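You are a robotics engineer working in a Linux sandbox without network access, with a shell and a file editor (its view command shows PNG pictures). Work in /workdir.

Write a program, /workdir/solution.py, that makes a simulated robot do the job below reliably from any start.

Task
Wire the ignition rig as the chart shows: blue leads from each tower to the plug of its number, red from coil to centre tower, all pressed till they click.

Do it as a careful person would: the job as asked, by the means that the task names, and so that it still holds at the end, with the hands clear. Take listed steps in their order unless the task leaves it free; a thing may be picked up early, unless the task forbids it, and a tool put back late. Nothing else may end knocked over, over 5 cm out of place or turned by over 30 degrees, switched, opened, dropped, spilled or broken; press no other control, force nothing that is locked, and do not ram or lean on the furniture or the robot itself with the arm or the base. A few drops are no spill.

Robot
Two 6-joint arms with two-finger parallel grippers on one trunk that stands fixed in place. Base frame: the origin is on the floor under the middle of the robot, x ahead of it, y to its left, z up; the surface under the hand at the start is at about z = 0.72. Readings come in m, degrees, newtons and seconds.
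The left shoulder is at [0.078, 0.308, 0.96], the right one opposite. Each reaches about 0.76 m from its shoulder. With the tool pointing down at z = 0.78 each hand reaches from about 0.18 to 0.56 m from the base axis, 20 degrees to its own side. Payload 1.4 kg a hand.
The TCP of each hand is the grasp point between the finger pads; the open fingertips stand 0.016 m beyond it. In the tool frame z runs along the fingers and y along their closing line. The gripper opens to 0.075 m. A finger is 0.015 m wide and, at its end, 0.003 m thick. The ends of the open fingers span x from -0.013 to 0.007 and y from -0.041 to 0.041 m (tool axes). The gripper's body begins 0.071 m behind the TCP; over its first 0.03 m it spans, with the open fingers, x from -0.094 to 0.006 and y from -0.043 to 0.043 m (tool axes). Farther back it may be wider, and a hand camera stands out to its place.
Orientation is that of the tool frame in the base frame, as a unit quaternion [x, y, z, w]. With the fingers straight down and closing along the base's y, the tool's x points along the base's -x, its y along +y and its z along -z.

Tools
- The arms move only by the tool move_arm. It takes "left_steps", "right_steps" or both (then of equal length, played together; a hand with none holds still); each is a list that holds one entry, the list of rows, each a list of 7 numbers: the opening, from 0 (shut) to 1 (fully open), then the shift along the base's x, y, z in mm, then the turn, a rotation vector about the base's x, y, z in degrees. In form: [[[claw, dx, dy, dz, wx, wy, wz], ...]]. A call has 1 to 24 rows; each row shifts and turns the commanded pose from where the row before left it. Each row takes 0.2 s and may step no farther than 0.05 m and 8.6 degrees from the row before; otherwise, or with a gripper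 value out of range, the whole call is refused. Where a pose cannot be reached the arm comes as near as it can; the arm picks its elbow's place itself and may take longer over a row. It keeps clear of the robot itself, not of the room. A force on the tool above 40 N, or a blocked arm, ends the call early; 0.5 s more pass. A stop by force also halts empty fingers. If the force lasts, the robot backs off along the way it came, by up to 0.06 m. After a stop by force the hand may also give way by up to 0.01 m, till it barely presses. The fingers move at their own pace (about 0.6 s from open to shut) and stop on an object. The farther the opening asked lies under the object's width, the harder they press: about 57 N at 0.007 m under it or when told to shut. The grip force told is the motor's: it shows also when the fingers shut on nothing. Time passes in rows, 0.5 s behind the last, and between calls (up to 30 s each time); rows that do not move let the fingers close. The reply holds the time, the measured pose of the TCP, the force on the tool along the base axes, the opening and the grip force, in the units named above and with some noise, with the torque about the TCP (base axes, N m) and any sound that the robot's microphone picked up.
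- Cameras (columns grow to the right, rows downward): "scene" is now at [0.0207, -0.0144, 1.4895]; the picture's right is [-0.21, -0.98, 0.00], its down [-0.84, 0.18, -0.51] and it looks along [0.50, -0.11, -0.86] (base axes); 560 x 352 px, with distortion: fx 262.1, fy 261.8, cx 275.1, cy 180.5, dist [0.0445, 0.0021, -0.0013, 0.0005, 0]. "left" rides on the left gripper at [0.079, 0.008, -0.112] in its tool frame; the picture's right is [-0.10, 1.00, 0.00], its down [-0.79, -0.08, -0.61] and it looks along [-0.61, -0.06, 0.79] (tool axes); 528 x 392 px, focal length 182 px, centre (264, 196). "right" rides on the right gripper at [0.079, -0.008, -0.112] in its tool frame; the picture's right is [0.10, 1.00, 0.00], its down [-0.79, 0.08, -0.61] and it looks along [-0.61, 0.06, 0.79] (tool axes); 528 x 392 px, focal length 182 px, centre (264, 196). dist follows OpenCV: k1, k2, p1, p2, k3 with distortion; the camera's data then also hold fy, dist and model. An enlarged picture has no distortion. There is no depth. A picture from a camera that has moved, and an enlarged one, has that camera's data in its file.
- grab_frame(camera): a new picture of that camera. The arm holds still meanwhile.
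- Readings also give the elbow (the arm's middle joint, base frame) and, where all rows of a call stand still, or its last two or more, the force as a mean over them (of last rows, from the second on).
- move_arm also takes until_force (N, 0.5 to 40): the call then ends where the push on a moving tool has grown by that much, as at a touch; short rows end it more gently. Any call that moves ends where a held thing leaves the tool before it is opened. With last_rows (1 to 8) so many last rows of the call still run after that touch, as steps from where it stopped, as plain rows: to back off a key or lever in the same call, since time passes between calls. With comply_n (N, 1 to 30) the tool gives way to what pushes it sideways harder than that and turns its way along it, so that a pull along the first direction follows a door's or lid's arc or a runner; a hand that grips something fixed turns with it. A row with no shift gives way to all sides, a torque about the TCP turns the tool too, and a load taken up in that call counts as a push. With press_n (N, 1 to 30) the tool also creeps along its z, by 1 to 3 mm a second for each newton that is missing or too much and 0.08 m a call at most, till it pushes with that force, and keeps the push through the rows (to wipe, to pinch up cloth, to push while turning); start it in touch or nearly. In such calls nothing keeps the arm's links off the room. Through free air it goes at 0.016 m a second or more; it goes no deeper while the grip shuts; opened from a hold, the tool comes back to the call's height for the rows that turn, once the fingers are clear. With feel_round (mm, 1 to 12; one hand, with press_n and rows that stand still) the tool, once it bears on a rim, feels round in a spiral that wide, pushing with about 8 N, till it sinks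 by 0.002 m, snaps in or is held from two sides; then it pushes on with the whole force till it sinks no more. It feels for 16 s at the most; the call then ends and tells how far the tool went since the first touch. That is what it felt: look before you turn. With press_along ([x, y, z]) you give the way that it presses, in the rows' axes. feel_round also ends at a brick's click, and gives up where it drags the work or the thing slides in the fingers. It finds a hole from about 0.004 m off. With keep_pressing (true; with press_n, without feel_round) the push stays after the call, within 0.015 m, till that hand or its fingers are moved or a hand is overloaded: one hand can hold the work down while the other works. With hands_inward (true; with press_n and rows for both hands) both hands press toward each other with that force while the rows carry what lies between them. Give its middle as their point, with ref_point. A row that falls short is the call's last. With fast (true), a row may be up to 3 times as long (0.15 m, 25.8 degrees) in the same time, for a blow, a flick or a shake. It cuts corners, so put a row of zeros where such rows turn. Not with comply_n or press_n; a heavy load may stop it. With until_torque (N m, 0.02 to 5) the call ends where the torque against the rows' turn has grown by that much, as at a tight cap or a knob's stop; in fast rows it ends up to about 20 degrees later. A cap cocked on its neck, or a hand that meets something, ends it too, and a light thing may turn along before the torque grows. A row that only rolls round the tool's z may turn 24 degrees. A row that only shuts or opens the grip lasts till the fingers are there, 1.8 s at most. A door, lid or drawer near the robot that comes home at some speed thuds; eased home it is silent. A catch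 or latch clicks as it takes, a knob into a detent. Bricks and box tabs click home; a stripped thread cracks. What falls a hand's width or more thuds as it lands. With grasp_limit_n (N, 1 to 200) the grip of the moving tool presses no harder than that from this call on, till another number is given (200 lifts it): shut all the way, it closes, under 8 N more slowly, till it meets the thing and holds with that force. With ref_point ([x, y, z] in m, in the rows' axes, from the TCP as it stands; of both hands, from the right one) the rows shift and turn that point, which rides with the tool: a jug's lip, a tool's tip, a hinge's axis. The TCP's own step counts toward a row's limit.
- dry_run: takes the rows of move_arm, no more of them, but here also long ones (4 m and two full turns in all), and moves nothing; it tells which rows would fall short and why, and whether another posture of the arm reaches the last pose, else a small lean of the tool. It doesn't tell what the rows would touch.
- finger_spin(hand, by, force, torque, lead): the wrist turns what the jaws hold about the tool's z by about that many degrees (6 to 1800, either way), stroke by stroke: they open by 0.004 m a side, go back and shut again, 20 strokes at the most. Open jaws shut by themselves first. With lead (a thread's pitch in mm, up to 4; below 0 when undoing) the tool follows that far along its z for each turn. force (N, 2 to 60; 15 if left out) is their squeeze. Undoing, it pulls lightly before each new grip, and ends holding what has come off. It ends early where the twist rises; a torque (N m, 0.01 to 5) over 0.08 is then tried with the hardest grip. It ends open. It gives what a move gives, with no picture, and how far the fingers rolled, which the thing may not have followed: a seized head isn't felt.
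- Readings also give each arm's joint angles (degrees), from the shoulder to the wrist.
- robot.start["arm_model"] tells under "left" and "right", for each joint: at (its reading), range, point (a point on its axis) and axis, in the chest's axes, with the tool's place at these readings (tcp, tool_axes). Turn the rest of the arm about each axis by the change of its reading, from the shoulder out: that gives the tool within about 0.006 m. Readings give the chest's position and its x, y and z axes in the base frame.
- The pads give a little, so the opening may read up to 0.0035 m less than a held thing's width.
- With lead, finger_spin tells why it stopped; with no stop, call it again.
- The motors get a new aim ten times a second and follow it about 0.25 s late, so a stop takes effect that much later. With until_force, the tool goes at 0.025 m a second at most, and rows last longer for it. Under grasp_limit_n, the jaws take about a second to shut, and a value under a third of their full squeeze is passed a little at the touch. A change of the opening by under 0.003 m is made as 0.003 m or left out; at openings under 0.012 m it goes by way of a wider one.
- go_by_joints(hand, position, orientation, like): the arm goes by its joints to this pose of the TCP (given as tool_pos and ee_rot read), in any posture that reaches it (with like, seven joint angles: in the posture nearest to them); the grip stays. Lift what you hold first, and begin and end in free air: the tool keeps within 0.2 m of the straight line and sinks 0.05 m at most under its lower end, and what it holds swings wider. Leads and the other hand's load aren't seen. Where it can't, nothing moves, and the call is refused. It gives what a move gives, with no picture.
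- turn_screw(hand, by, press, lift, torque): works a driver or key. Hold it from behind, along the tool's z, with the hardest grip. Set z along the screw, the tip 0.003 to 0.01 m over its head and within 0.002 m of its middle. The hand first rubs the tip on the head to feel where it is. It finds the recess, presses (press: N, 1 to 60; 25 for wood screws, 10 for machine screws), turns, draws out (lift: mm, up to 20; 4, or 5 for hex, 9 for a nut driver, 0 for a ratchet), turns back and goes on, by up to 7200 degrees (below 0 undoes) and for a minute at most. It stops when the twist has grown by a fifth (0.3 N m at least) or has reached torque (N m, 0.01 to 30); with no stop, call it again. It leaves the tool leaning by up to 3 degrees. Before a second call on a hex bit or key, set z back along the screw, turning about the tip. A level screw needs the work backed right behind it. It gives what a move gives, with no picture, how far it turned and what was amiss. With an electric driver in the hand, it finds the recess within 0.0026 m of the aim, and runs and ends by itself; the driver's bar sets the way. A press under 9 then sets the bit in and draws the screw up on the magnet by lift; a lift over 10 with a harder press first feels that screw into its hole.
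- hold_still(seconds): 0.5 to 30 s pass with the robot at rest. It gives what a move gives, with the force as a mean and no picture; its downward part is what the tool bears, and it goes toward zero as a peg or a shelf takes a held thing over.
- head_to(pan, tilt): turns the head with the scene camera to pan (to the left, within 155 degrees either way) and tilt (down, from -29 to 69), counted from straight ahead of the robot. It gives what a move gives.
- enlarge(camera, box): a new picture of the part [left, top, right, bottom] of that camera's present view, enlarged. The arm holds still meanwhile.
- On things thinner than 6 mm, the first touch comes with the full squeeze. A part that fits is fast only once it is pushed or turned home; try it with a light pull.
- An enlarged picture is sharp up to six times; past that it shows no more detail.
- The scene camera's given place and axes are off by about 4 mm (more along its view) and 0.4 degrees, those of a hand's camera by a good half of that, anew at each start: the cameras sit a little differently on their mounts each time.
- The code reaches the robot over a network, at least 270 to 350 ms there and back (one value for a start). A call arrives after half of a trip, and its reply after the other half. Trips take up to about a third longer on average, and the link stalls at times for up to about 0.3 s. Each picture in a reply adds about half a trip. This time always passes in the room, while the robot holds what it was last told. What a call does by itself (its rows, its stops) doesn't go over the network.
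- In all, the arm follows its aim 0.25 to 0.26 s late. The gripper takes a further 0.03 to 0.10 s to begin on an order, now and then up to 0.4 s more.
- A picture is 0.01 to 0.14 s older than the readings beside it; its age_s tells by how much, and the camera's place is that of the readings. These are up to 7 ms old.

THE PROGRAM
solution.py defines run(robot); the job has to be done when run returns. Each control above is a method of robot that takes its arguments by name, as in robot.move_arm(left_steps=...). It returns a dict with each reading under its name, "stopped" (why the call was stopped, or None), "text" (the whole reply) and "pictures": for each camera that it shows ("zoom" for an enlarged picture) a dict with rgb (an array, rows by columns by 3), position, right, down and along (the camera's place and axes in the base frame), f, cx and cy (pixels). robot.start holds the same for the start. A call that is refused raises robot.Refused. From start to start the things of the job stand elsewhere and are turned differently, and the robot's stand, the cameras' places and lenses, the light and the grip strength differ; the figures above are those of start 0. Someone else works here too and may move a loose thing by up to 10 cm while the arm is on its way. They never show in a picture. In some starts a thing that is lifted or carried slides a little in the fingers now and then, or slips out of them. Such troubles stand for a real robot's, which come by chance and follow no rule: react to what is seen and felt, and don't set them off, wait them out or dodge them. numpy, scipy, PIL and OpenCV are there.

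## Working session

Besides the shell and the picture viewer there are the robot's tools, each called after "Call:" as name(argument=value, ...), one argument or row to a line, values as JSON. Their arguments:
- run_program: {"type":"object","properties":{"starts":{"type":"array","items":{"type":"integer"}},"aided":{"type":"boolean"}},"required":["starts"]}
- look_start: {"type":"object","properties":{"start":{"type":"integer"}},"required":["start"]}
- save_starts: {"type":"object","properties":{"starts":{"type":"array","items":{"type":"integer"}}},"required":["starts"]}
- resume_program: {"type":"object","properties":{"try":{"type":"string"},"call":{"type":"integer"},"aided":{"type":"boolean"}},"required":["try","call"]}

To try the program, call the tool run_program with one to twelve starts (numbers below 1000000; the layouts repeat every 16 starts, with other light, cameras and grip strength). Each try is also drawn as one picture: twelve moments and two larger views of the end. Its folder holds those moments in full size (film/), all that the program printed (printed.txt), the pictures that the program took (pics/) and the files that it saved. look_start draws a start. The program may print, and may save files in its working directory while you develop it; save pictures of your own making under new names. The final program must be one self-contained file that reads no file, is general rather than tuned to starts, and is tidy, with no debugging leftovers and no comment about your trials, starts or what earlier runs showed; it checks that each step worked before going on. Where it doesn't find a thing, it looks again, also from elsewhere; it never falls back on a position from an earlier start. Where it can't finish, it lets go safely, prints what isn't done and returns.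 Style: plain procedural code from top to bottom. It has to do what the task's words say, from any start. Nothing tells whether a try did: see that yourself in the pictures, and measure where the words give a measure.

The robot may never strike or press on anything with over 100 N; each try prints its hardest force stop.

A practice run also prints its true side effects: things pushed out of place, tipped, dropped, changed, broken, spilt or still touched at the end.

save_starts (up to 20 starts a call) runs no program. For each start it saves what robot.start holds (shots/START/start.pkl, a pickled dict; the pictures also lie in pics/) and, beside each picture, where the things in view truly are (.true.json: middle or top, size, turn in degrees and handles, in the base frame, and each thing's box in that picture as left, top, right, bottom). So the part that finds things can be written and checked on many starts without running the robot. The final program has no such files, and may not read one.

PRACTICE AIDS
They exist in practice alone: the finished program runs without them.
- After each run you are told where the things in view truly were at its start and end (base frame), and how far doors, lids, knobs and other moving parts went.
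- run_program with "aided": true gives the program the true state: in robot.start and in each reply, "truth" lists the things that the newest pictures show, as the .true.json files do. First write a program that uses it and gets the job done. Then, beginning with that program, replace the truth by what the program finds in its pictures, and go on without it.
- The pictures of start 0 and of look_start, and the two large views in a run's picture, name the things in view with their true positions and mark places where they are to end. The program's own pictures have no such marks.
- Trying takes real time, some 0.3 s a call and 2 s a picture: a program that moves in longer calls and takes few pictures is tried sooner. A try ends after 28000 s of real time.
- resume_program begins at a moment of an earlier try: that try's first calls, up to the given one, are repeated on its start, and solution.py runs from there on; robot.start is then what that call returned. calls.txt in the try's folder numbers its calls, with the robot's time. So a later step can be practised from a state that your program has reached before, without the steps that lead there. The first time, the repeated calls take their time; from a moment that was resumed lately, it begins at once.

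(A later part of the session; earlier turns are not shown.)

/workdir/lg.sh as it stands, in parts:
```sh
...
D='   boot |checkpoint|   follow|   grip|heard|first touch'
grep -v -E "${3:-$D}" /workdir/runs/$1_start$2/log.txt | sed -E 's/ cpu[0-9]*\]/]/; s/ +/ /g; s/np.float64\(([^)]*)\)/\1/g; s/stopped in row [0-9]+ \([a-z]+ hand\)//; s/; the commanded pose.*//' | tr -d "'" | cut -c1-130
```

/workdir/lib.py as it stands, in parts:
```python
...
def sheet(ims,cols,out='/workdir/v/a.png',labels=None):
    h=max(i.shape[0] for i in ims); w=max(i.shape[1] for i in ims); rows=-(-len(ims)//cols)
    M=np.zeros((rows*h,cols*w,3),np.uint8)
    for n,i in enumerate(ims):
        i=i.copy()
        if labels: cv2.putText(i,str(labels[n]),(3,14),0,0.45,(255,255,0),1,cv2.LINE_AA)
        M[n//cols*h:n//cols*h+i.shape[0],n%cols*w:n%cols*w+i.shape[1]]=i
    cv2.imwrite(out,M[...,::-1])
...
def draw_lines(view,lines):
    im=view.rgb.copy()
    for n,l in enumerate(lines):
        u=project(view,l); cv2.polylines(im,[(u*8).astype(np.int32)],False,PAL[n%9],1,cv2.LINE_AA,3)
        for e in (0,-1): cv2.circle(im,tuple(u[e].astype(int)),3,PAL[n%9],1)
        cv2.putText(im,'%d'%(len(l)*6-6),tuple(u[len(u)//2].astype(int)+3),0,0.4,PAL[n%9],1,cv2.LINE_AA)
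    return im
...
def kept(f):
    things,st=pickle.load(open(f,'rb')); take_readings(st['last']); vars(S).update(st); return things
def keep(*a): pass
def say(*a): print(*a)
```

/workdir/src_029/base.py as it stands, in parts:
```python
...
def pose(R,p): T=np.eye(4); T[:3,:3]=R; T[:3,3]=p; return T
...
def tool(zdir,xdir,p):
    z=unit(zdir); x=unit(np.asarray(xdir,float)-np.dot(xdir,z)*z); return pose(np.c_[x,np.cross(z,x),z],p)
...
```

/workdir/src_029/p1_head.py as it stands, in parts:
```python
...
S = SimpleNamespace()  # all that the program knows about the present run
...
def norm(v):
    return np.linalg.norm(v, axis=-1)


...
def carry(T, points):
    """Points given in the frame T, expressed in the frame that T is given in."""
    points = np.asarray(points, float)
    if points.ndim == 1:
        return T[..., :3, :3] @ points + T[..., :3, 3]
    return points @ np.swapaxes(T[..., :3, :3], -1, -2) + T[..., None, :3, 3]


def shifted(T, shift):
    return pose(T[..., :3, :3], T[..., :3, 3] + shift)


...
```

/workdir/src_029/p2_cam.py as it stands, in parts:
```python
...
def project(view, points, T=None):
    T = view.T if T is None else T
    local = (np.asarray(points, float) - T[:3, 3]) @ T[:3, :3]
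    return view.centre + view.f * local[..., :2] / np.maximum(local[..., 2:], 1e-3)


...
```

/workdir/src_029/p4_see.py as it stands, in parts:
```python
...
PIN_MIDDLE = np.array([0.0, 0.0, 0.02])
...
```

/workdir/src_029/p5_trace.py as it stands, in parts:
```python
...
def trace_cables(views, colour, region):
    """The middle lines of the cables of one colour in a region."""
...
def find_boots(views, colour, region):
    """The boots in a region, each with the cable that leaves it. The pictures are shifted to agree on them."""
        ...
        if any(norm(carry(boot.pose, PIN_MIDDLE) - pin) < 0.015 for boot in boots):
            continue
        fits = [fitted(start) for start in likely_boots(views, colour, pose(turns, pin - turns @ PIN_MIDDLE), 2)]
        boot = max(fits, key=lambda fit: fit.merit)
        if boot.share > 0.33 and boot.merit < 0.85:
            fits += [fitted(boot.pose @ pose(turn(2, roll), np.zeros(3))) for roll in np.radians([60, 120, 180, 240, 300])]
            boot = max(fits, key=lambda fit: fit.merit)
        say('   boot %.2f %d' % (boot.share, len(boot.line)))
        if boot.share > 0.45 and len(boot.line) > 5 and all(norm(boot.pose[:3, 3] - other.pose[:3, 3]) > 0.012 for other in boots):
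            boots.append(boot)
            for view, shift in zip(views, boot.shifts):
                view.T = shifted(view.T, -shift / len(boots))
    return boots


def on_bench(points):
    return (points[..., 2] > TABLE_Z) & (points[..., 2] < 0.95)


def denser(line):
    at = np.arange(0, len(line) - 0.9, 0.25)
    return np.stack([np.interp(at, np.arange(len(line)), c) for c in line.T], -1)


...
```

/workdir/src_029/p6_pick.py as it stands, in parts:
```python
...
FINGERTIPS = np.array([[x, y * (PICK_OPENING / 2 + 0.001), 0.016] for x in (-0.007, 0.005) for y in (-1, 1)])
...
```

View /workdir/v/a.png

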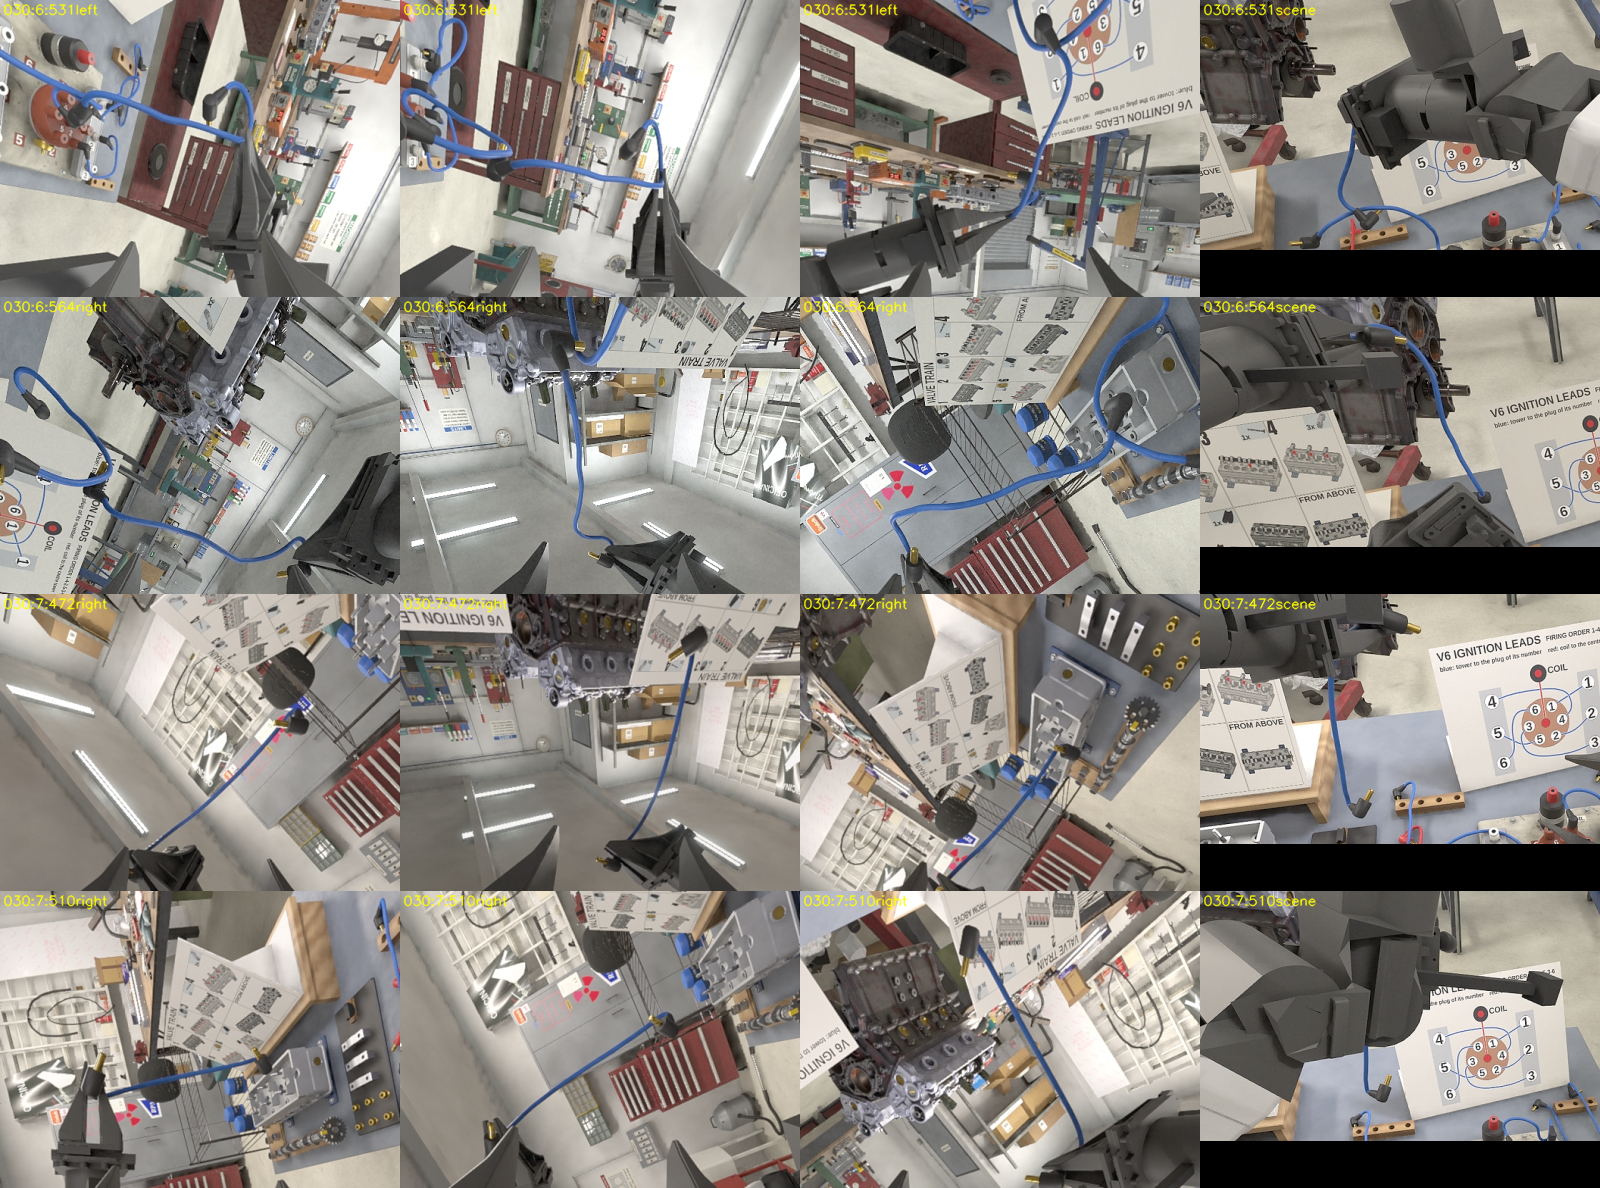

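```bash
cd /workdir && cp -r src src_030 && python3 - <<'E'
import re
p='src/p5_trace.py'; s=open(p).read()
old=s[s.index("        if boot.share > 0.45 and len(boot.line) > 5 and all("):s.index("def on_bench")]
new='''        if boot.share > 0.45 and len(boot.line) > 5:
            boots = [other for other in boots if other.merit > boot.merit or not same_boot(boot, other)]
            if not any(same_boot(boot, other) for other in boots):
                boots.append(boot)
                for view, shift in zip(views, boot.shifts):
                    view.T = shifted(view.T, -shift / len(boots))
    return boots


def same_boot(a, b):
    """Whether two finds are one boot: they lie in one place, or near each other with the same cable leaving them."""
    apart = norm(a.pose[:3, 3] - b.pose[:3, 3])
    shared = np.median(norm(a.line[4:14, None] - denser(b.line[:24])).min(1))
    return apart < 0.012 or (apart < 0.04 and shared < 0.005)


'''
s=s.replace(old,new); open(p,'w').write(s)
E
cat > t49.py <<'E'
from lib import *
say=lambda *a:None
out=[]
for f in sorted(glob.glob('runs/030_start[%s]/keep_*_air.pkl'%sys.argv[1])):
    views,holder,colour=kept(f)
    if len(views)<3: continue
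    top=tool(holder)[:3,3]; held=tool(holder)@S.held[holder] if holder in S.held else None
    around=lambda p:(norm(p[..., :2]-top[:2])<0.22)&(p[...,2]<top[2]+0.12)&(p[...,2]>0.9)
    free=lambda p:around(p)&(True if held is None else norm(p-carry(held,PIN_MIDDLE))>0.025)
    boots=find_boots(views,colour,free)
    lines=trace_cables(views,colour,around)
    out.append((f,top,held,boots,lines))
    pts=np.zeros((0,3)); L=[]
    for l in [b.line for b in boots]+lines:
        l=l[around(l)]
        new=l if not len(pts) else l[norm(l[:,None]-pts).min(1)>0.012]
        L.append(6*len(new)); pts=np.vstack([pts,l])
    print(f[14:26],'H' if held is not None else 'c',[(round(b.share,2),6*len(b.line)) for b in boots].__repr__().replace('np.float64',''),L,sum(L),flush=True)
pickle.dump(out,open('t49_%s.pkl'%sys.argv[1],'wb'))
E
(python3 t49.py 0136 > t49a.txt &) ; python3 t49.py 2457 > t49b.txt; sleep 20; cat t49a.txt t49b.txt
```

```text
   boot 0.55 46
   boot 0.17 0
   boot 0.11 0
   boot 0.16 0
   boot 0.15 0
   boot 0.14 0
   boot 0.08 0
   boot 0.17 0
0/keep_0082_ c [((0.55), 276)] [276, 0] 276
   boot 0.71 1
   boot 0.86 39
   boot 0.24 0
   boot 0.13 0
   boot 0.14 0
   boot 0.17 0
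   boot 0.07 0
   boot 0.18 0
0/keep_0091_ c [((0.86), 234)] [234, 0] 234
   boot 0.72 47
   boot 0.16 0
   boot 0.72 46
   boot 0.22 0
   boot 0.14 0
   boot 0.12 0
   boot 0.05 0
   boot 0.21 0
0/keep_0125_ H [((0.72), 282)] [282, 24] 306
   boot 0.50 29
   boot 0.08 0
   boot 0.11 0
   boot 0.15 0
   boot 0.08 0
   boot 0.39 1
   boot 0.18 0
0/keep_0262_ c [((0.5), 174)] [174, 0] 174
   boot 0.85 48
   boot 0.85 49
   boot 0.10 0
   boot 0.48 48
   boot 0.37 32
   boot 0.27 0
   boot 0.16 0
   boot 0.13 0
0/keep_0296_ H [((0.85), 288)] [288, 0] 288
   boot 0.15 0
   boot 0.13 0
   boot 0.08 0
   boot 0.70 17
   boot 0.15 0
   boot 0.71 17
   boot 0.14 0
0/keep_0331_ c [((0.71), 102)] [102, 0] 102
   boot 0.84 51
   boot 0.14 0
   boot 0.16 0
   boot 0.07 0
   boot 0.08 0
   boot 0.10 0
   boot 0.30 0
0/keep_0363_ H [((0.84), 306)] [306, 0, 36, 48, 0] 390
   boot 0.87 51
   boot 0.74 51
   boot 0.06 0
   boot 0.19 0
   boot 0.49 51
   boot 0.13 0
   boot 0.11 0
   boot 0.10 0
1/keep_0084_ c [((0.87), 306), ((0.74), 306)] [306, 0, 0] 306
   boot 0.88 52
   boot 0.08 0
   boot 0.20 0
   boot 0.12 0
   boot 0.18 0
   boot 0.16 0
   boot 0.69 50
   boot 0.30 0
1/keep_0123_ c [((0.88), 312), ((0.69), 300)] [312, 0, 0] 312
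   boot 0.84 48
   boot 0.08 0
   boot 0.23 0
   boot 0.26 0
   boot 0.12 0
   boot 0.09 0
   boot 0.06 0
   boot 0.07 0
1/keep_0156_ H [((0.84), 288)] [288, 0] 288
   boot 0.09 0
   boot 0.16 0
   boot 0.19 0
   boot 0.07 0
   boot 0.07 0
   boot 0.08 0
   boot 0.02 0
   boot 0.19 0
1/keep_0164_ H [] [258] 258
   boot 0.90 48
   boot 0.15 0
   boot 0.87 48
   boot 0.25 0
   boot 0.14 0
   boot 0.16 0
   boot 0.17 0
   boot 0.04 0
1/keep_0172_ H [((0.9), 288)] [288, 0] 288
   boot 0.90 52
   boot 0.40 52
   boot 0.03 0
   boot 0.05 0
   boot 0.17 0
   boot -0.02 0
   boot 0.15 0
   boot 0.90 46
1/keep_0181_ H [((0.9), 312)] [312, 36, 0, 120] 468
   boot 0.20 0
   boot 0.21 0
   boot 0.86 46
   boot 0.16 0
   boot 0.13 0
   boot 0.08 0
   boot 0.12 0
   boot 0.06 0
1/keep_0218_ H [((0.86), 276)] [276, 0] 276
   boot 0.77 52
   boot 0.65 50
   boot 0.26 0
   boot 0.39 1
   boot 0.14 0
   boot 0.16 0
   boot 0.03 0
   boot 0.10 0
1/keep_0457_ c [((0.77), 312), ((0.65), 300)] [312, 0, 0, 0, 132] 444
   boot 0.64 51
   boot 0.63 51
   boot 0.06 0
   boot 0.10 0
   boot 0.24 0
   boot 0.10 0
   boot 0.20 0
   boot 0.13 0
1/keep_0491_ H [((0.64), 306)] [306, 0, 0] 306
   boot 0.87 48
   boot 0.22 0
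   boot 0.12 0
   boot 0.14 0
   boot 0.13 0
   boot 0.20 0
   boot 0.12 0
   boot 0.21 0
1/keep_0500_ H [((0.87), 288)] [288, 0, 174, 90, 60] 612
   boot 0.88 27
   boot 0.87 29
   boot 0.27 0
   boot 0.10 0
   boot 0.13 0
   boot 0.06 0
   boot 0.09 0
1/keep_0653_ H [((0.88), 162), ((0.87), 174)] [162, 48, 126, 48, 42] 426
   boot 0.76 51
   boot 0.03 0
   boot 0.22 0
   boot 0.32 0
   boot 0.11 0
   boot 0.03 0
   boot 0.02 0
   boot 0.06 0
1/keep_0721_ c [((0.76), 306)] [306, 0, 90] 396
   boot 0.09 0
   boot 0.70 49
   boot 0.05 0
   boot 0.16 0
   boot 0.17 0
   boot 0.24 0
   boot 0.15 0
   boot 0.12 0
1/keep_0730_ c [((0.7), 294)] [294, 30, 42, 60] 426
   boot 0.57 49
   boot 0.27 0
   boot 0.05 0
   boot 0.63 52
   boot 0.05 0
   boot 0.06 0
1/keep_0740_ c [((0.57), 294), ((0.63), 312)] [294, 0, 0] 294
   boot 0.75 22
   boot 0.66 51
   boot 0.11 0
   boot 0.08 0
   boot 0.06 0
   boot 0.07 0
   boot 0.08 0
   boot 0.09 0
3/keep_0081_ c [((0.75), 132), ((0.66), 306)] [132, 168, 0, 0] 300
   boot 0.06 0
   boot 0.75 48
   boot 0.04 0
   boot 0.07 0
   boot 0.27 0
   boot 0.22 0
   boot -0.00 0
   boot 0.05 0
3/keep_0109_ H [((0.75), 288)] [288, 0] 288
   boot 0.76 34
   boot 0.79 6
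   boot 0.11 0
   boot 0.19 0
   boot 0.28 0
   boot 0.13 0
   boot 0.12 0
3/keep_0283_ c [((0.76), 204), ((0.79), 36)] [204, 36, 0] 240
   boot 0.84 49
   boot 0.03 0
   boot 0.28 0
   boot 0.02 0
   boot 0.06 0
   boot 0.19 0
   boot 0.22 0
3/keep_0317_ H [((0.84), 294)] [294, 0] 294
   boot 0.79 44
   boot 0.70 50
   boot 0.13 0
   boot 0.18 0
   boot 0.11 0
   boot 0.15 0
   boot 0.17 0
   boot 0.07 0
3/keep_0485_ c [((0.79), 264), ((0.7), 300)] [264, 24, 12] 300
   boot 0.81 52
   boot 0.13 0
   boot 0.31 0
   boot 0.81 52
   boot 0.13 0
   boot 0.06 0
   boot 0.10 0
   boot 0.12 0
3/keep_0522_ H [((0.81), 312)] [312, 24, 6] 342
   boot 0.83 50
   boot 0.78 49
   boot 0.30 0
   boot 0.12 0
   boot 0.36 50
   boot 0.23 0
   boot 0.29 0
   boot 0.10 0
6/keep_0081_ c [((0.83), 300), ((0.78), 294)] [300, 0, 18] 318
   boot 0.78 50
   boot 0.18 0
   boot 0.20 0
   boot 0.07 0
   boot 0.12 0
   boot 0.29 0
   boot 0.17 0
   boot 0.49 50
6/keep_0110_ H [((0.78), 300)] [300, 0] 300
   boot 0.08 0
   boot 0.06 0
   boot 0.10 0
   boot 0.04 0
   boot 0.06 0
   boot 0.13 0
   boot 0.16 0
   boot 0.13 0
6/keep_0144_ H [] [270] 270
   boot 0.31 0
   boot 0.20 0
   boot 0.25 0
   boot 0.72 22
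   boot 0.28 0
   boot 0.16 0
   boot 0.18 0
   boot 0.18 0
6/keep_0153_ H [((0.72), 132)] [132, 6, 54] 192
   boot 0.57 50
   boot 0.31 0
   boot 0.19 0
   boot 0.18 0
   boot 0.18 0
   boot 0.21 0
   boot 0.11 0
   boot 0.22 0
6/keep_0161_ H [((0.57), 300)] [300, 0] 300
   boot 0.84 47
   boot 0.62 47
   boot 0.23 0
   boot 0.09 0
   boot 0.09 0
   boot 0.14 0
   boot 0.12 0
   boot 0.02 0
6/keep_0192_ H [((0.84), 282)] [282, 0] 282
   boot 0.77 50
   boot 0.74 50
   boot 0.07 0
   boot 0.08 0
   boot 0.11 0
   boot -0.01 0
   boot 0.04 0
   boot 0.04 0
6/keep_0238_ H [((0.77), 300)] [300, 6] 306
   boot 0.86 50
   boot 0.33 0
   boot 0.09 0
   boot -0.02 0
   boot -0.00 0
   boot 0.05 0
   boot 0.05 0
   boot 0.00 0
6/keep_0247_ H [((0.86), 300)] [300, 0] 300
   boot 0.84 24
   boot 0.88 19
   boot 0.88 19
   boot 0.83 23
   boot 0.17 0
   boot 0.82 24
   boot 0.17 0
   boot 0.31 0
6/keep_0365_ c [((0.84), 144), ((0.88), 114)] [144, 114, 0, 0] 258
   boot 0.06 0
   boot 0.07 0
   boot 0.01 0
   boot -0.01 0
   boot 0.17 0
   boot -0.03 0
   boot -0.00 0
   boot 0.06 0
6/keep_0400_ H [] [288] 288
   boot 0.82 49
   boot 0.02 0
   boot 0.11 0
   boot 0.12 0
   boot 0.15 0
   boot 0.09 0
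   boot 0.08 0
6/keep_0409_ H [((0.82), 294)] [294, 0] 294
   boot 0.67 52
   boot 0.61 50
   boot 0.11 0
   boot 0.30 0
   boot 0.09 0
   boot 0.03 0
   boot 0.12 0
   boot 0.35 0
6/keep_0531_ c [((0.67), 312), ((0.61), 300)] [312, 0, 6, 228, 30, 12] 588
   boot 0.59 47
   boot 0.33 0
   boot 0.17 0
   boot 0.04 0
   boot 0.25 0
   boot 0.07 0
   boot 0.19 0
   boot 0.07 0
6/keep_0564_ H [((0.59), 282)] [282, 0, 252] 534
   boot 0.71 32
   boot 0.83 3
   boot 0.83 3
   boot 0.22 0
   boot 0.18 0
   boot 0.81 3
   boot 0.17 0
6/keep_0698_ c [((0.71), 192)] [192, 0] 192
   boot 0.77 50
   boot 0.92 50
   boot 0.07 0
   boot 0.18 0
   boot 0.05 0
   boot 0.14 0
   boot 0.11 0
   boot 0.12 0
6/keep_0708_ c [((0.77), 300), ((0.92), 300)] [300, 0, 54, 0] 354
   boot 0.78 45
   boot 0.28 0
   boot 0.75 45
   boot 0.12 0
   boot 0.07 0
   boot 0.07 0
   boot 0.15 0
   boot 0.05 0
6/keep_0740_ H [((0.78), 270)] [270, 0] 270
   boot 0.80 29
   boot 0.24 0
   boot 0.80 28
   boot 0.18 0
   boot 0.17 0
   boot 0.08 0
   boot 0.80 29
   boot 0.22 0
2/keep_0081_ c [((0.8), 174)] [174, 0] 174
   boot 0.09 0
   boot 0.22 0
   boot 0.06 0
   boot 0.23 0
   boot 0.23 0
   boot -0.01 0
   boot 0.07 0
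   boot 0.07 0
2/keep_0114_ H [] [252, 60] 312
   boot 0.90 50
   boot 0.18 0
   boot 0.06 0
   boot 0.07 0
   boot 0.03 0
   boot 0.08 0
   boot 0.10 0
   boot 0.09 0
2/keep_0123_ H [((0.9), 300)] [300, 0] 300
   boot 0.86 25
   boot 0.29 0
   boot 0.15 0
   boot 0.11 0
   boot 0.44 13
   boot 0.14 0
   boot 0.05 0
   boot 0.16 0
2/keep_0372_ c [((0.86), 150)] [150, 0, 60] 210
   boot 0.80 52
   boot 0.10 0
   boot 0.28 0
   boot 0.12 0
   boot 0.06 0
   boot 0.06 0
   boot 0.16 0
   boot 0.15 0
2/keep_0404_ H [((0.8), 312)] [312, 0, 0] 312
   boot 0.56 39
   boot 0.19 0
   boot 0.70 52
   boot 0.20 0
   boot 0.25 0
   boot 0.12 0
   boot 0.10 0
   boot 0.10 0
4/keep_0078_ c [((0.56), 234), ((0.7), 312)] [234, 174, 126, 0] 534
   boot 0.30 0
   boot 0.35 1
   boot 0.38 45
   boot 0.18 0
   boot 0.18 0
   boot 0.16 0
   boot 0.20 0
   boot 0.18 0
4/keep_0110_ H [] [174] 174
   boot 0.73 52
   boot 0.10 0
   boot 0.06 0
   boot 0.17 0
   boot 0.18 0
   boot 0.17 0
   boot 0.52 52
   boot 0.20 0
4/keep_0119_ H [((0.73), 312)] [312, 84, 0, 0] 396
   boot 0.67 49
   boot 0.71 27
   boot 0.31 0
   boot 0.13 0
   boot 0.72 27
   boot 0.39 1
   boot 0.36 2
   boot 0.06 0
4/keep_0155_ c [((0.67), 294), ((0.72), 162)] [294, 18, 0, 0] 312
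   boot 0.71 51
   boot 0.24 0
   boot 0.20 0
   boot 0.22 0
   boot 0.26 0
   boot 0.20 0
   boot 0.23 0
4/keep_0193_ H [((0.71), 306)] [306, 36, 0, 12, 0] 354
   boot 0.68 46
   boot 0.17 0
   boot 0.20 0
   boot 0.15 0
   boot 0.23 0
   boot 0.13 0
   boot 0.11 0
   boot 0.22 0
4/keep_0221_ H [((0.68), 276)] [276, 60] 336
   boot 0.83 48
   boot 0.30 0
   boot 0.14 0
   boot 0.31 0
   boot 0.21 0
   boot 0.12 0
   boot 0.18 0
4/keep_0257_ H [((0.83), 288)] [288, 0] 288
   boot 0.82 44
   boot 0.17 0
   boot 0.17 0
   boot 0.17 0
   boot 0.19 0
   boot 0.07 0
   boot 0.11 0
   boot 0.12 0
4/keep_0265_ H [((0.82), 264)] [264, 0, 0] 264
   boot 0.35 2
   boot 0.21 0
   boot 0.13 0
   boot 0.23 0
   boot 0.18 0
   boot 0.06 0
   boot 0.17 0
   boot 0.79 46
4/keep_0274_ H [((0.79), 276)] [276, 0, 60, 36, 54] 426
   boot 0.85 20
   boot 0.14 0
   boot 0.11 0
   boot 0.11 0
   boot 0.14 0
   boot 0.12 0
   boot 0.15 0
   boot 0.15 0
4/keep_0283_ H [((0.85), 120)] [120, 0, 66, 120] 306
   boot 0.75 49
   boot 0.18 0
   boot 0.14 0
   boot 0.47 1
   boot 0.12 0
   boot 0.12 0
   boot 0.14 0
   boot 0.13 0
4/keep_0318_ H [((0.75), 294)] [294, 0, 0] 294
   boot 0.81 44
   boot 0.46 44
   boot 0.10 0
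   boot 0.13 0
   boot 0.28 0
   boot 0.16 0
   boot 0.23 0
4/keep_0327_ H [((0.81), 264)] [264, 0] 264
   boot 0.68 52
   boot 0.18 0
   boot 0.16 0
   boot 0.16 0
   boot 0.12 0
   boot 0.18 0
   boot 0.11 0
   boot 0.08 0
4/keep_0336_ H [((0.68), 312)] [312, 108] 420
   boot 0.81 49
   boot 0.82 49
   boot 0.14 0
   boot 0.09 0
   boot 0.18 0
   boot 0.16 0
   boot 0.40 51
   boot 0.14 0
4/keep_0345_ H [((0.82), 294)] [294, 0] 294
   boot 0.11 0
   boot 0.17 0
   boot 0.84 29
   boot 0.17 0
   boot 0.13 0
   boot 0.12 0
   boot 0.04 0
   boot 0.15 0
4/keep_0354_ H [((0.84), 174)] [174, 150, 78] 402
   boot 0.84 50
   boot 0.17 0
   boot 0.15 0
   boot 0.18 0
   boot 0.12 0
   boot 0.17 0
   boot 0.12 0
   boot 0.09 0
4/keep_0363_ H [((0.84), 300)] [300, 0, 72] 372
   boot 0.83 44
   boot 0.22 0
   boot 0.19 0
   boot 0.28 0
   boot 0.28 0
   boot 0.12 0
   boot 0.21 0
   boot 0.11 0
4/keep_0372_ H [((0.83), 264)] [264, 0] 264
   boot 0.78 43
   boot 0.14 0
   boot 0.13 0
   boot 0.23 0
   boot 0.23 0
   boot 0.18 0
   boot 0.10 0
   boot 0.09 0
4/keep_0380_ H [((0.78), 258)] [258, 0] 258
   boot 0.83 16
   boot 0.76 51
   boot 0.78 16
   boot 0.16 0
   boot 0.18 0
   boot 0.08 0
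   boot 0.01 0
   boot 0.11 0
4/keep_0440_ c [((0.83), 96), ((0.76), 306)] [96, 198, 0, 12] 306
   boot 0.82 38
   boot 0.18 0
   boot 0.20 0
   boot 0.12 0
   boot 0.14 0
   boot 0.28 0
   boot 0.21 0
   boot 0.22 0
4/keep_0479_ H [((0.82), 228)] [228, 0, 18] 246
   boot 0.55 1
   boot 0.15 0
   boot 0.32 0
   boot 0.17 0
   boot 0.15 0
   boot 0.16 0
   boot 0.15 0
   boot 0.19 0
4/keep_0489_ H [] [84, 66, 60] 210
   boot 0.16 0
   boot 0.72 27
   boot 0.16 0
   boot 0.12 0
   boot 0.15 0
   boot 0.12 0
   boot 0.24 0
   boot 0.11 0
4/keep_0498_ H [((0.72), 162)] [162, 0, 42] 204
   boot 0.58 16
   boot 0.63 16
   boot 0.21 0
   boot 0.14 0
   boot 0.19 0
   boot 0.15 0
   boot 0.29 0
   boot 0.20 0
4/keep_0507_ H [((0.63), 96)] [96, 0, 180, 0] 276
   boot 0.84 31
   boot 0.83 31
   boot 0.79 30
   boot 0.25 0
   boot 0.15 0
   boot 0.14 0
   boot 0.15 0
   boot 0.16 0
4/keep_0547_ c [((0.84), 186)] [186, 0] 186
   boot 0.69 50
   boot 0.56 52
   boot 0.24 0
   boot 0.26 0
   boot 0.25 0
   boot 0.16 0
   boot 0.22 0
   boot 0.21 0
4/keep_0556_ c [((0.69), 300), ((0.56), 312)] [300, 6, 0, 108] 414
   boot 0.86 33
   boot 0.26 0
   boot 0.23 0
   boot 0.13 0
   boot 0.03 0
   boot 0.07 0
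   boot 0.05 0
   boot 0.04 0
4/keep_0565_ c [((0.86), 198)] [198, 0] 198
   boot 0.75 52
   boot 0.44 49
   boot 0.19 0
   boot 0.26 0
   boot 0.08 0
   boot 0.16 0
   boot 0.08 0
   boot 0.24 0
4/keep_0574_ c [((0.75), 312)] [312, 0, 102] 414
   boot 0.86 46
   boot 0.12 0
   boot 0.35 0
   boot 0.10 0
   boot 0.11 0
   boot 0.17 0
   boot 0.07 0
   boot 0.15 0
4/keep_0605_ H [((0.86), 276)] [276, 0, 60] 336
   boot 0.09 0
   boot 0.62 1
   boot 0.04 0
   boot 0.07 0
   boot 0.13 0
   boot 0.12 0
   boot 0.10 0
   boot 0.08 0
4/keep_0639_ H [] [] 0
   boot 0.87 40
   boot 0.11 0
   boot 0.20 0
   boot 0.15 0
   boot 0.10 0
   boot 0.29 0
   boot 0.17 0
   boot 0.24 0
4/keep_0648_ H [((0.87), 240)] [240, 6, 96, 18] 360
   boot 0.82 52
   boot 0.80 52
   boot 0.18 0
   boot 0.33 0
   boot 0.15 0
   boot 0.11 0
   boot 0.11 0
4/keep_0684_ H [((0.82), 312)] [312, 6, 0] 318
   boot 0.65 49
   boot 0.13 0
   boot 0.18 0
   boot 0.27 0
   boot 0.13 0
   boot 0.15 0
   boot 0.09 0
   boot 0.14 0
5/keep_0081_ c [((0.65), 294)] [294, 0, 36] 330
   boot 0.76 52
   boot 0.76 50
   boot 0.32 0
   boot 0.08 0
   boot 0.14 0
   boot 0.06 0
   boot 0.05 0
   boot 0.05 0
5/keep_0090_ c [((0.76), 312), ((0.76), 300)] [312, 42, 0] 354
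   boot 0.89 42
   boot 0.62 48
   boot 0.25 0
   boot 0.11 0
   boot 0.15 0
   boot 0.05 0
   boot 0.03 0
5/keep_0098_ c [((0.89), 252), ((0.62), 288)] [252, 60, 0] 312
   boot 0.78 42
   boot 0.08 0
   boot 0.23 0
   boot 0.47 48
   boot 0.09 0
   boot 0.08 0
   boot 0.08 0
5/keep_0132_ H [((0.78), 252), ((0.47), 288)] [252, 42, 0] 294
   boot 0.81 20
   boot 0.04 0
   boot 0.09 0
   boot 0.16 0
   boot 0.10 0
   boot 0.07 0
   boot 0.80 15
   boot 0.10 0
5/keep_0170_ c [((0.81), 120), ((0.8), 90)] [120, 90, 12, 30] 252
   boot 0.83 50
   boot 0.08 0
   boot 0.08 0
   boot 0.09 0
   boot 0.09 0
   boot 0.20 0
   boot 0.10 0
   boot 0.07 0
5/keep_0205_ H [((0.83), 300)] [300, 6, 24] 330
   boot 0.76 46
   boot 0.14 0
   boot 0.06 0
   boot 0.06 0
   boot 0.05 0
   boot 0.05 0
5/keep_0214_ H [((0.76), 276)] [276, 0, 24, 24] 324
   boot 0.85 46
   boot 0.20 0
   boot 0.12 0
   boot 0.20 0
   boot 0.31 0
   boot 0.32 0
   boot 0.11 0
   boot 0.16 0
5/keep_0223_ H [((0.85), 276)] [276, 0, 66] 342
   boot 0.81 47
   boot 0.15 0
   boot 0.11 0
   boot 0.16 0
   boot 0.11 0
   boot 0.07 0
   boot -0.01 0
5/keep_0232_ H [((0.81), 282)] [282, 24] 306
   boot 0.62 1
   boot 0.07 0
   boot 0.08 0
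   boot 0.04 0
   boot 0.03 0
   boot 0.10 0
   boot 0.09 0
   boot 0.12 0
5/keep_0351_ H [] [102, 24] 126
   boot 0.86 47
   boot 0.15 0
   boot 0.24 0
   boot 0.18 0
   boot 0.23 0
   boot 0.24 0
   boot 0.12 0
5/keep_0360_ H [((0.86), 282)] [282, 30, 18] 330
   boot 0.55 2
   boot 0.12 0
   boot 0.10 0
   boot 0.10 0
   boot 0.12 0
   boot 0.20 0
   boot 0.04 0
   boot 0.13 0
5/keep_0744_ c [] [] 0
   boot 0.54 10
   boot 0.11 0
   boot 0.12 0
   boot 0.16 0
   boot 0.08 0
   boot 0.10 0
   boot 0.46 1
   boot 0.32 0
5/keep_0753_ c [((0.54), 60)] [60, 144, 0] 204
   boot 0.15 0
   boot 0.03 0
   boot 0.08 0
   boot 0.10 0
   boot 0.10 0
   boot 0.24 0
   boot 0.09 0
   boot 0.14 0
5/keep_0762_ c [] [138] 138
   boot 0.84 52
   boot 0.79 21
   boot 0.76 21
   boot 0.86 44
   boot 0.06 0
   boot 0.20 0
   boot 0.09 0
   boot 0.09 0
7/keep_0087_ c [((0.84), 312), ((0.79), 126), ((0.86), 264)] [312, 126, 156, 72, 0, 0] 666
   boot 0.79 43
   boot 0.25 0
   boot 0.20 0
   boot 0.62 16
   boot 0.19 0
   boot 0.07 0
   boot 0.16 0
7/keep_0124_ c [((0.79), 258), ((0.62), 96)] [258, 0, 0, 276] 534
   boot 0.41 1
   boot 0.64 48
   boot 0.16 0
   boot 0.05 0
   boot 0.90 52
   boot 0.09 0
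   boot 0.10 0
   boot 0.67 46
7/keep_0132_ c [((0.64), 288), ((0.9), 312), ((0.67), 276)] [288, 12, 240, 0, 0, 0] 540
   boot 0.80 51
   boot 0.35 8
   boot 0.10 0
   boot 0.06 0
   boot 0.12 0
   boot 0.12 0
   boot 0.04 0
   boot 0.25 0
7/keep_0167_ c [((0.8), 306)] [306, 0] 306
   boot 0.79 48
   boot 0.15 0
   boot 0.16 0
   boot 0.03 0
   boot 0.01 0
   boot 0.08 0
   boot 0.17 0
   boot 0.08 0
7/keep_0197_ H [((0.79), 288)] [288, 0] 288
   boot 0.77 24
   boot 0.14 0
   boot 0.21 0
   boot 0.16 0
   boot 0.13 0
   boot 0.46 49
   boot 0.29 0
   boot 0.07 0
7/keep_0420_ c [((0.77), 144), ((0.46), 294)] [144, 144, 0, 0, 0] 288
   boot 0.72 24
   boot 0.15 0
   boot 0.55 13
   boot 0.18 0
   boot 0.27 0
   boot 0.24 0
   boot 0.05 0
   boot 0.17 0
7/keep_0437_ c [((0.72), 144), ((0.55), 78)] [144, 78, 0, 0, 30] 252
   boot 0.81 49
   boot 0.76 24
   boot 0.21 0
   boot 0.10 0
   boot 0.12 0
   boot 0.08 0
   boot 0.12 0
   boot 0.12 0
7/keep_0445_ c [((0.81), 294), ((0.76), 144)] [294, 0, 0, 0] 294
   boot 0.78 38
   boot 0.19 0
   boot 0.23 0
   boot 0.12 0
   boot 0.09 0
   boot 0.18 0
   boot 0.05 0
   boot 0.14 0
7/keep_0472_ H [((0.78), 228)] [228, 0] 228
   boot 0.74 42
   boot 0.27 0
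   boot 0.16 0
   boot 0.37 1
   boot 0.16 0
   boot 0.05 0
   boot 0.12 0
   boot 0.09 0
7/keep_0482_ H [((0.74), 252)] [252, 0] 252
   boot 0.88 41
   boot 0.02 0
   boot 0.18 0
   boot 0.24 0
   boot 0.07 0
   boot 0.19 0
   boot 0.07 0
   boot 0.19 0
7/keep_0491_ H [((0.88), 246)] [246, 0, 66] 312
   boot 0.75 2
   boot 0.27 0
   boot 0.19 0
   boot 0.12 0
   boot 0.13 0
   boot 0.03 0
   boot 0.08 0
   boot 0.59 2
7/keep_0501_ H [] [114] 114
   boot 0.80 41
   boot 0.15 0
   boot 0.07 0
   boot 0.19 0
   boot 0.11 0
   boot 0.06 0
   boot 0.11 0
   boot 0.08 0
7/keep_0510_ H [((0.8), 246)] [246, 0] 246
```

```bash
cd /workdir && sed -i 's/^def say(\*a): print(\*a)/def say(*a):\n    if os.environ.get("SAY"): print(*a)/' lib.py
cat > t50.py <<'E'
from lib import *
ims=[];lab=[]
for a in sys.argv[1:]:
    r,s,n=a.split(':')
    f=sorted(f for f in glob.glob(f'runs/{r}_start{s}/keep_*_pick.pkl') if int(f[-13:-9])<=int(n))[-1]
    V,found,options=kept(f)
    T=min(options)[3] if options else None
    for v in V[:2]:
        im=draw_lines(v,found['blue']+found['red'])
        if T is not None:
            for p in project(v,carry(T,FINGERTIPS)): cv2.circle(im,tuple(p.astype(int)),2,(255,0,0),-1)
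            cv2.line(im,*[tuple(p.astype(int)) for p in project(v,carry(T,np.array([[0,0,0],[0,0,-.05]])))],(255,0,0),1)
        ims.append(cv2.resize(im,(480,340))); lab.append(a+' %s'%[round(float(o[0]),1) for o in options])
    pics=sorted(glob.glob(f'runs/{r}_start{s}/pics/*.png'))
    calls=[l.split() for l in open(f'runs/{r}_start{s}/calls.txt')]
    k=sum(c[3] in('enlarge','grab_frame') for c in calls if c[0].isdigit() and int(c[0])<=int(n))
    print(a,f[-13:-9],[c[3][:4] for c in calls if c[0].isdigit() and int(f[-13:-9])<int(c[0])<=int(n)],k,len(pics),pics[-1])
sheet(ims,4,labels=lab)
E
python3 t50.py 030:0:231 030:1:686 030:3:227 030:3:253 030:3:453; ls runs/030_start0/pics | sed -n '1,12p;100,106p' | tr '\n' ' '
```

```text
030:0:231 0225 ['move', 'move', 'move', 'move', 'move', 'enla'] 93 311 runs/030_start0/pics/859_zoom.png
030:1:686 0671 ['move', 'move', 'move', 'move', 'move', 'move', 'enla', 'move', 'move', 'move', 'move', 'move', 'move', 'move', 'move'] 256 278 runs/030_start1/pics/798_zoom.png
030:3:227 0218 ['move', 'move', 'move', 'move', 'move', 'move', 'move', 'move', 'enla'] 88 331 runs/030_start3/pics/891_zoom.png
030:3:253 0238 ['move', 'move', 'move', 'move', 'move', 'move', 'move', 'enla', 'move', 'move', 'move', 'move', 'move', 'move', 'move'] 95 331 runs/030_start3/pics/891_zoom.png
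030:3:453 0441 ['move', 'move', 'move', 'move', 'enla', 'move', 'move', 'move', 'move', 'move', 'move', 'move'] 175 331 runs/030_start3/pics/891_zoom.png
000_left.json 000_left.png 000_right.json 000_right.png 000_scene.json 000_scene.png 005_scene.json 005_scene.png 006_zoom.json 006_zoom.png 008_scene.json 008_scene.png 140_zoom.png 141_zoom.json 141_zoom.png 148_zoom.json 148_zoom.png 150_zoom.json 150_zoom.png 
```

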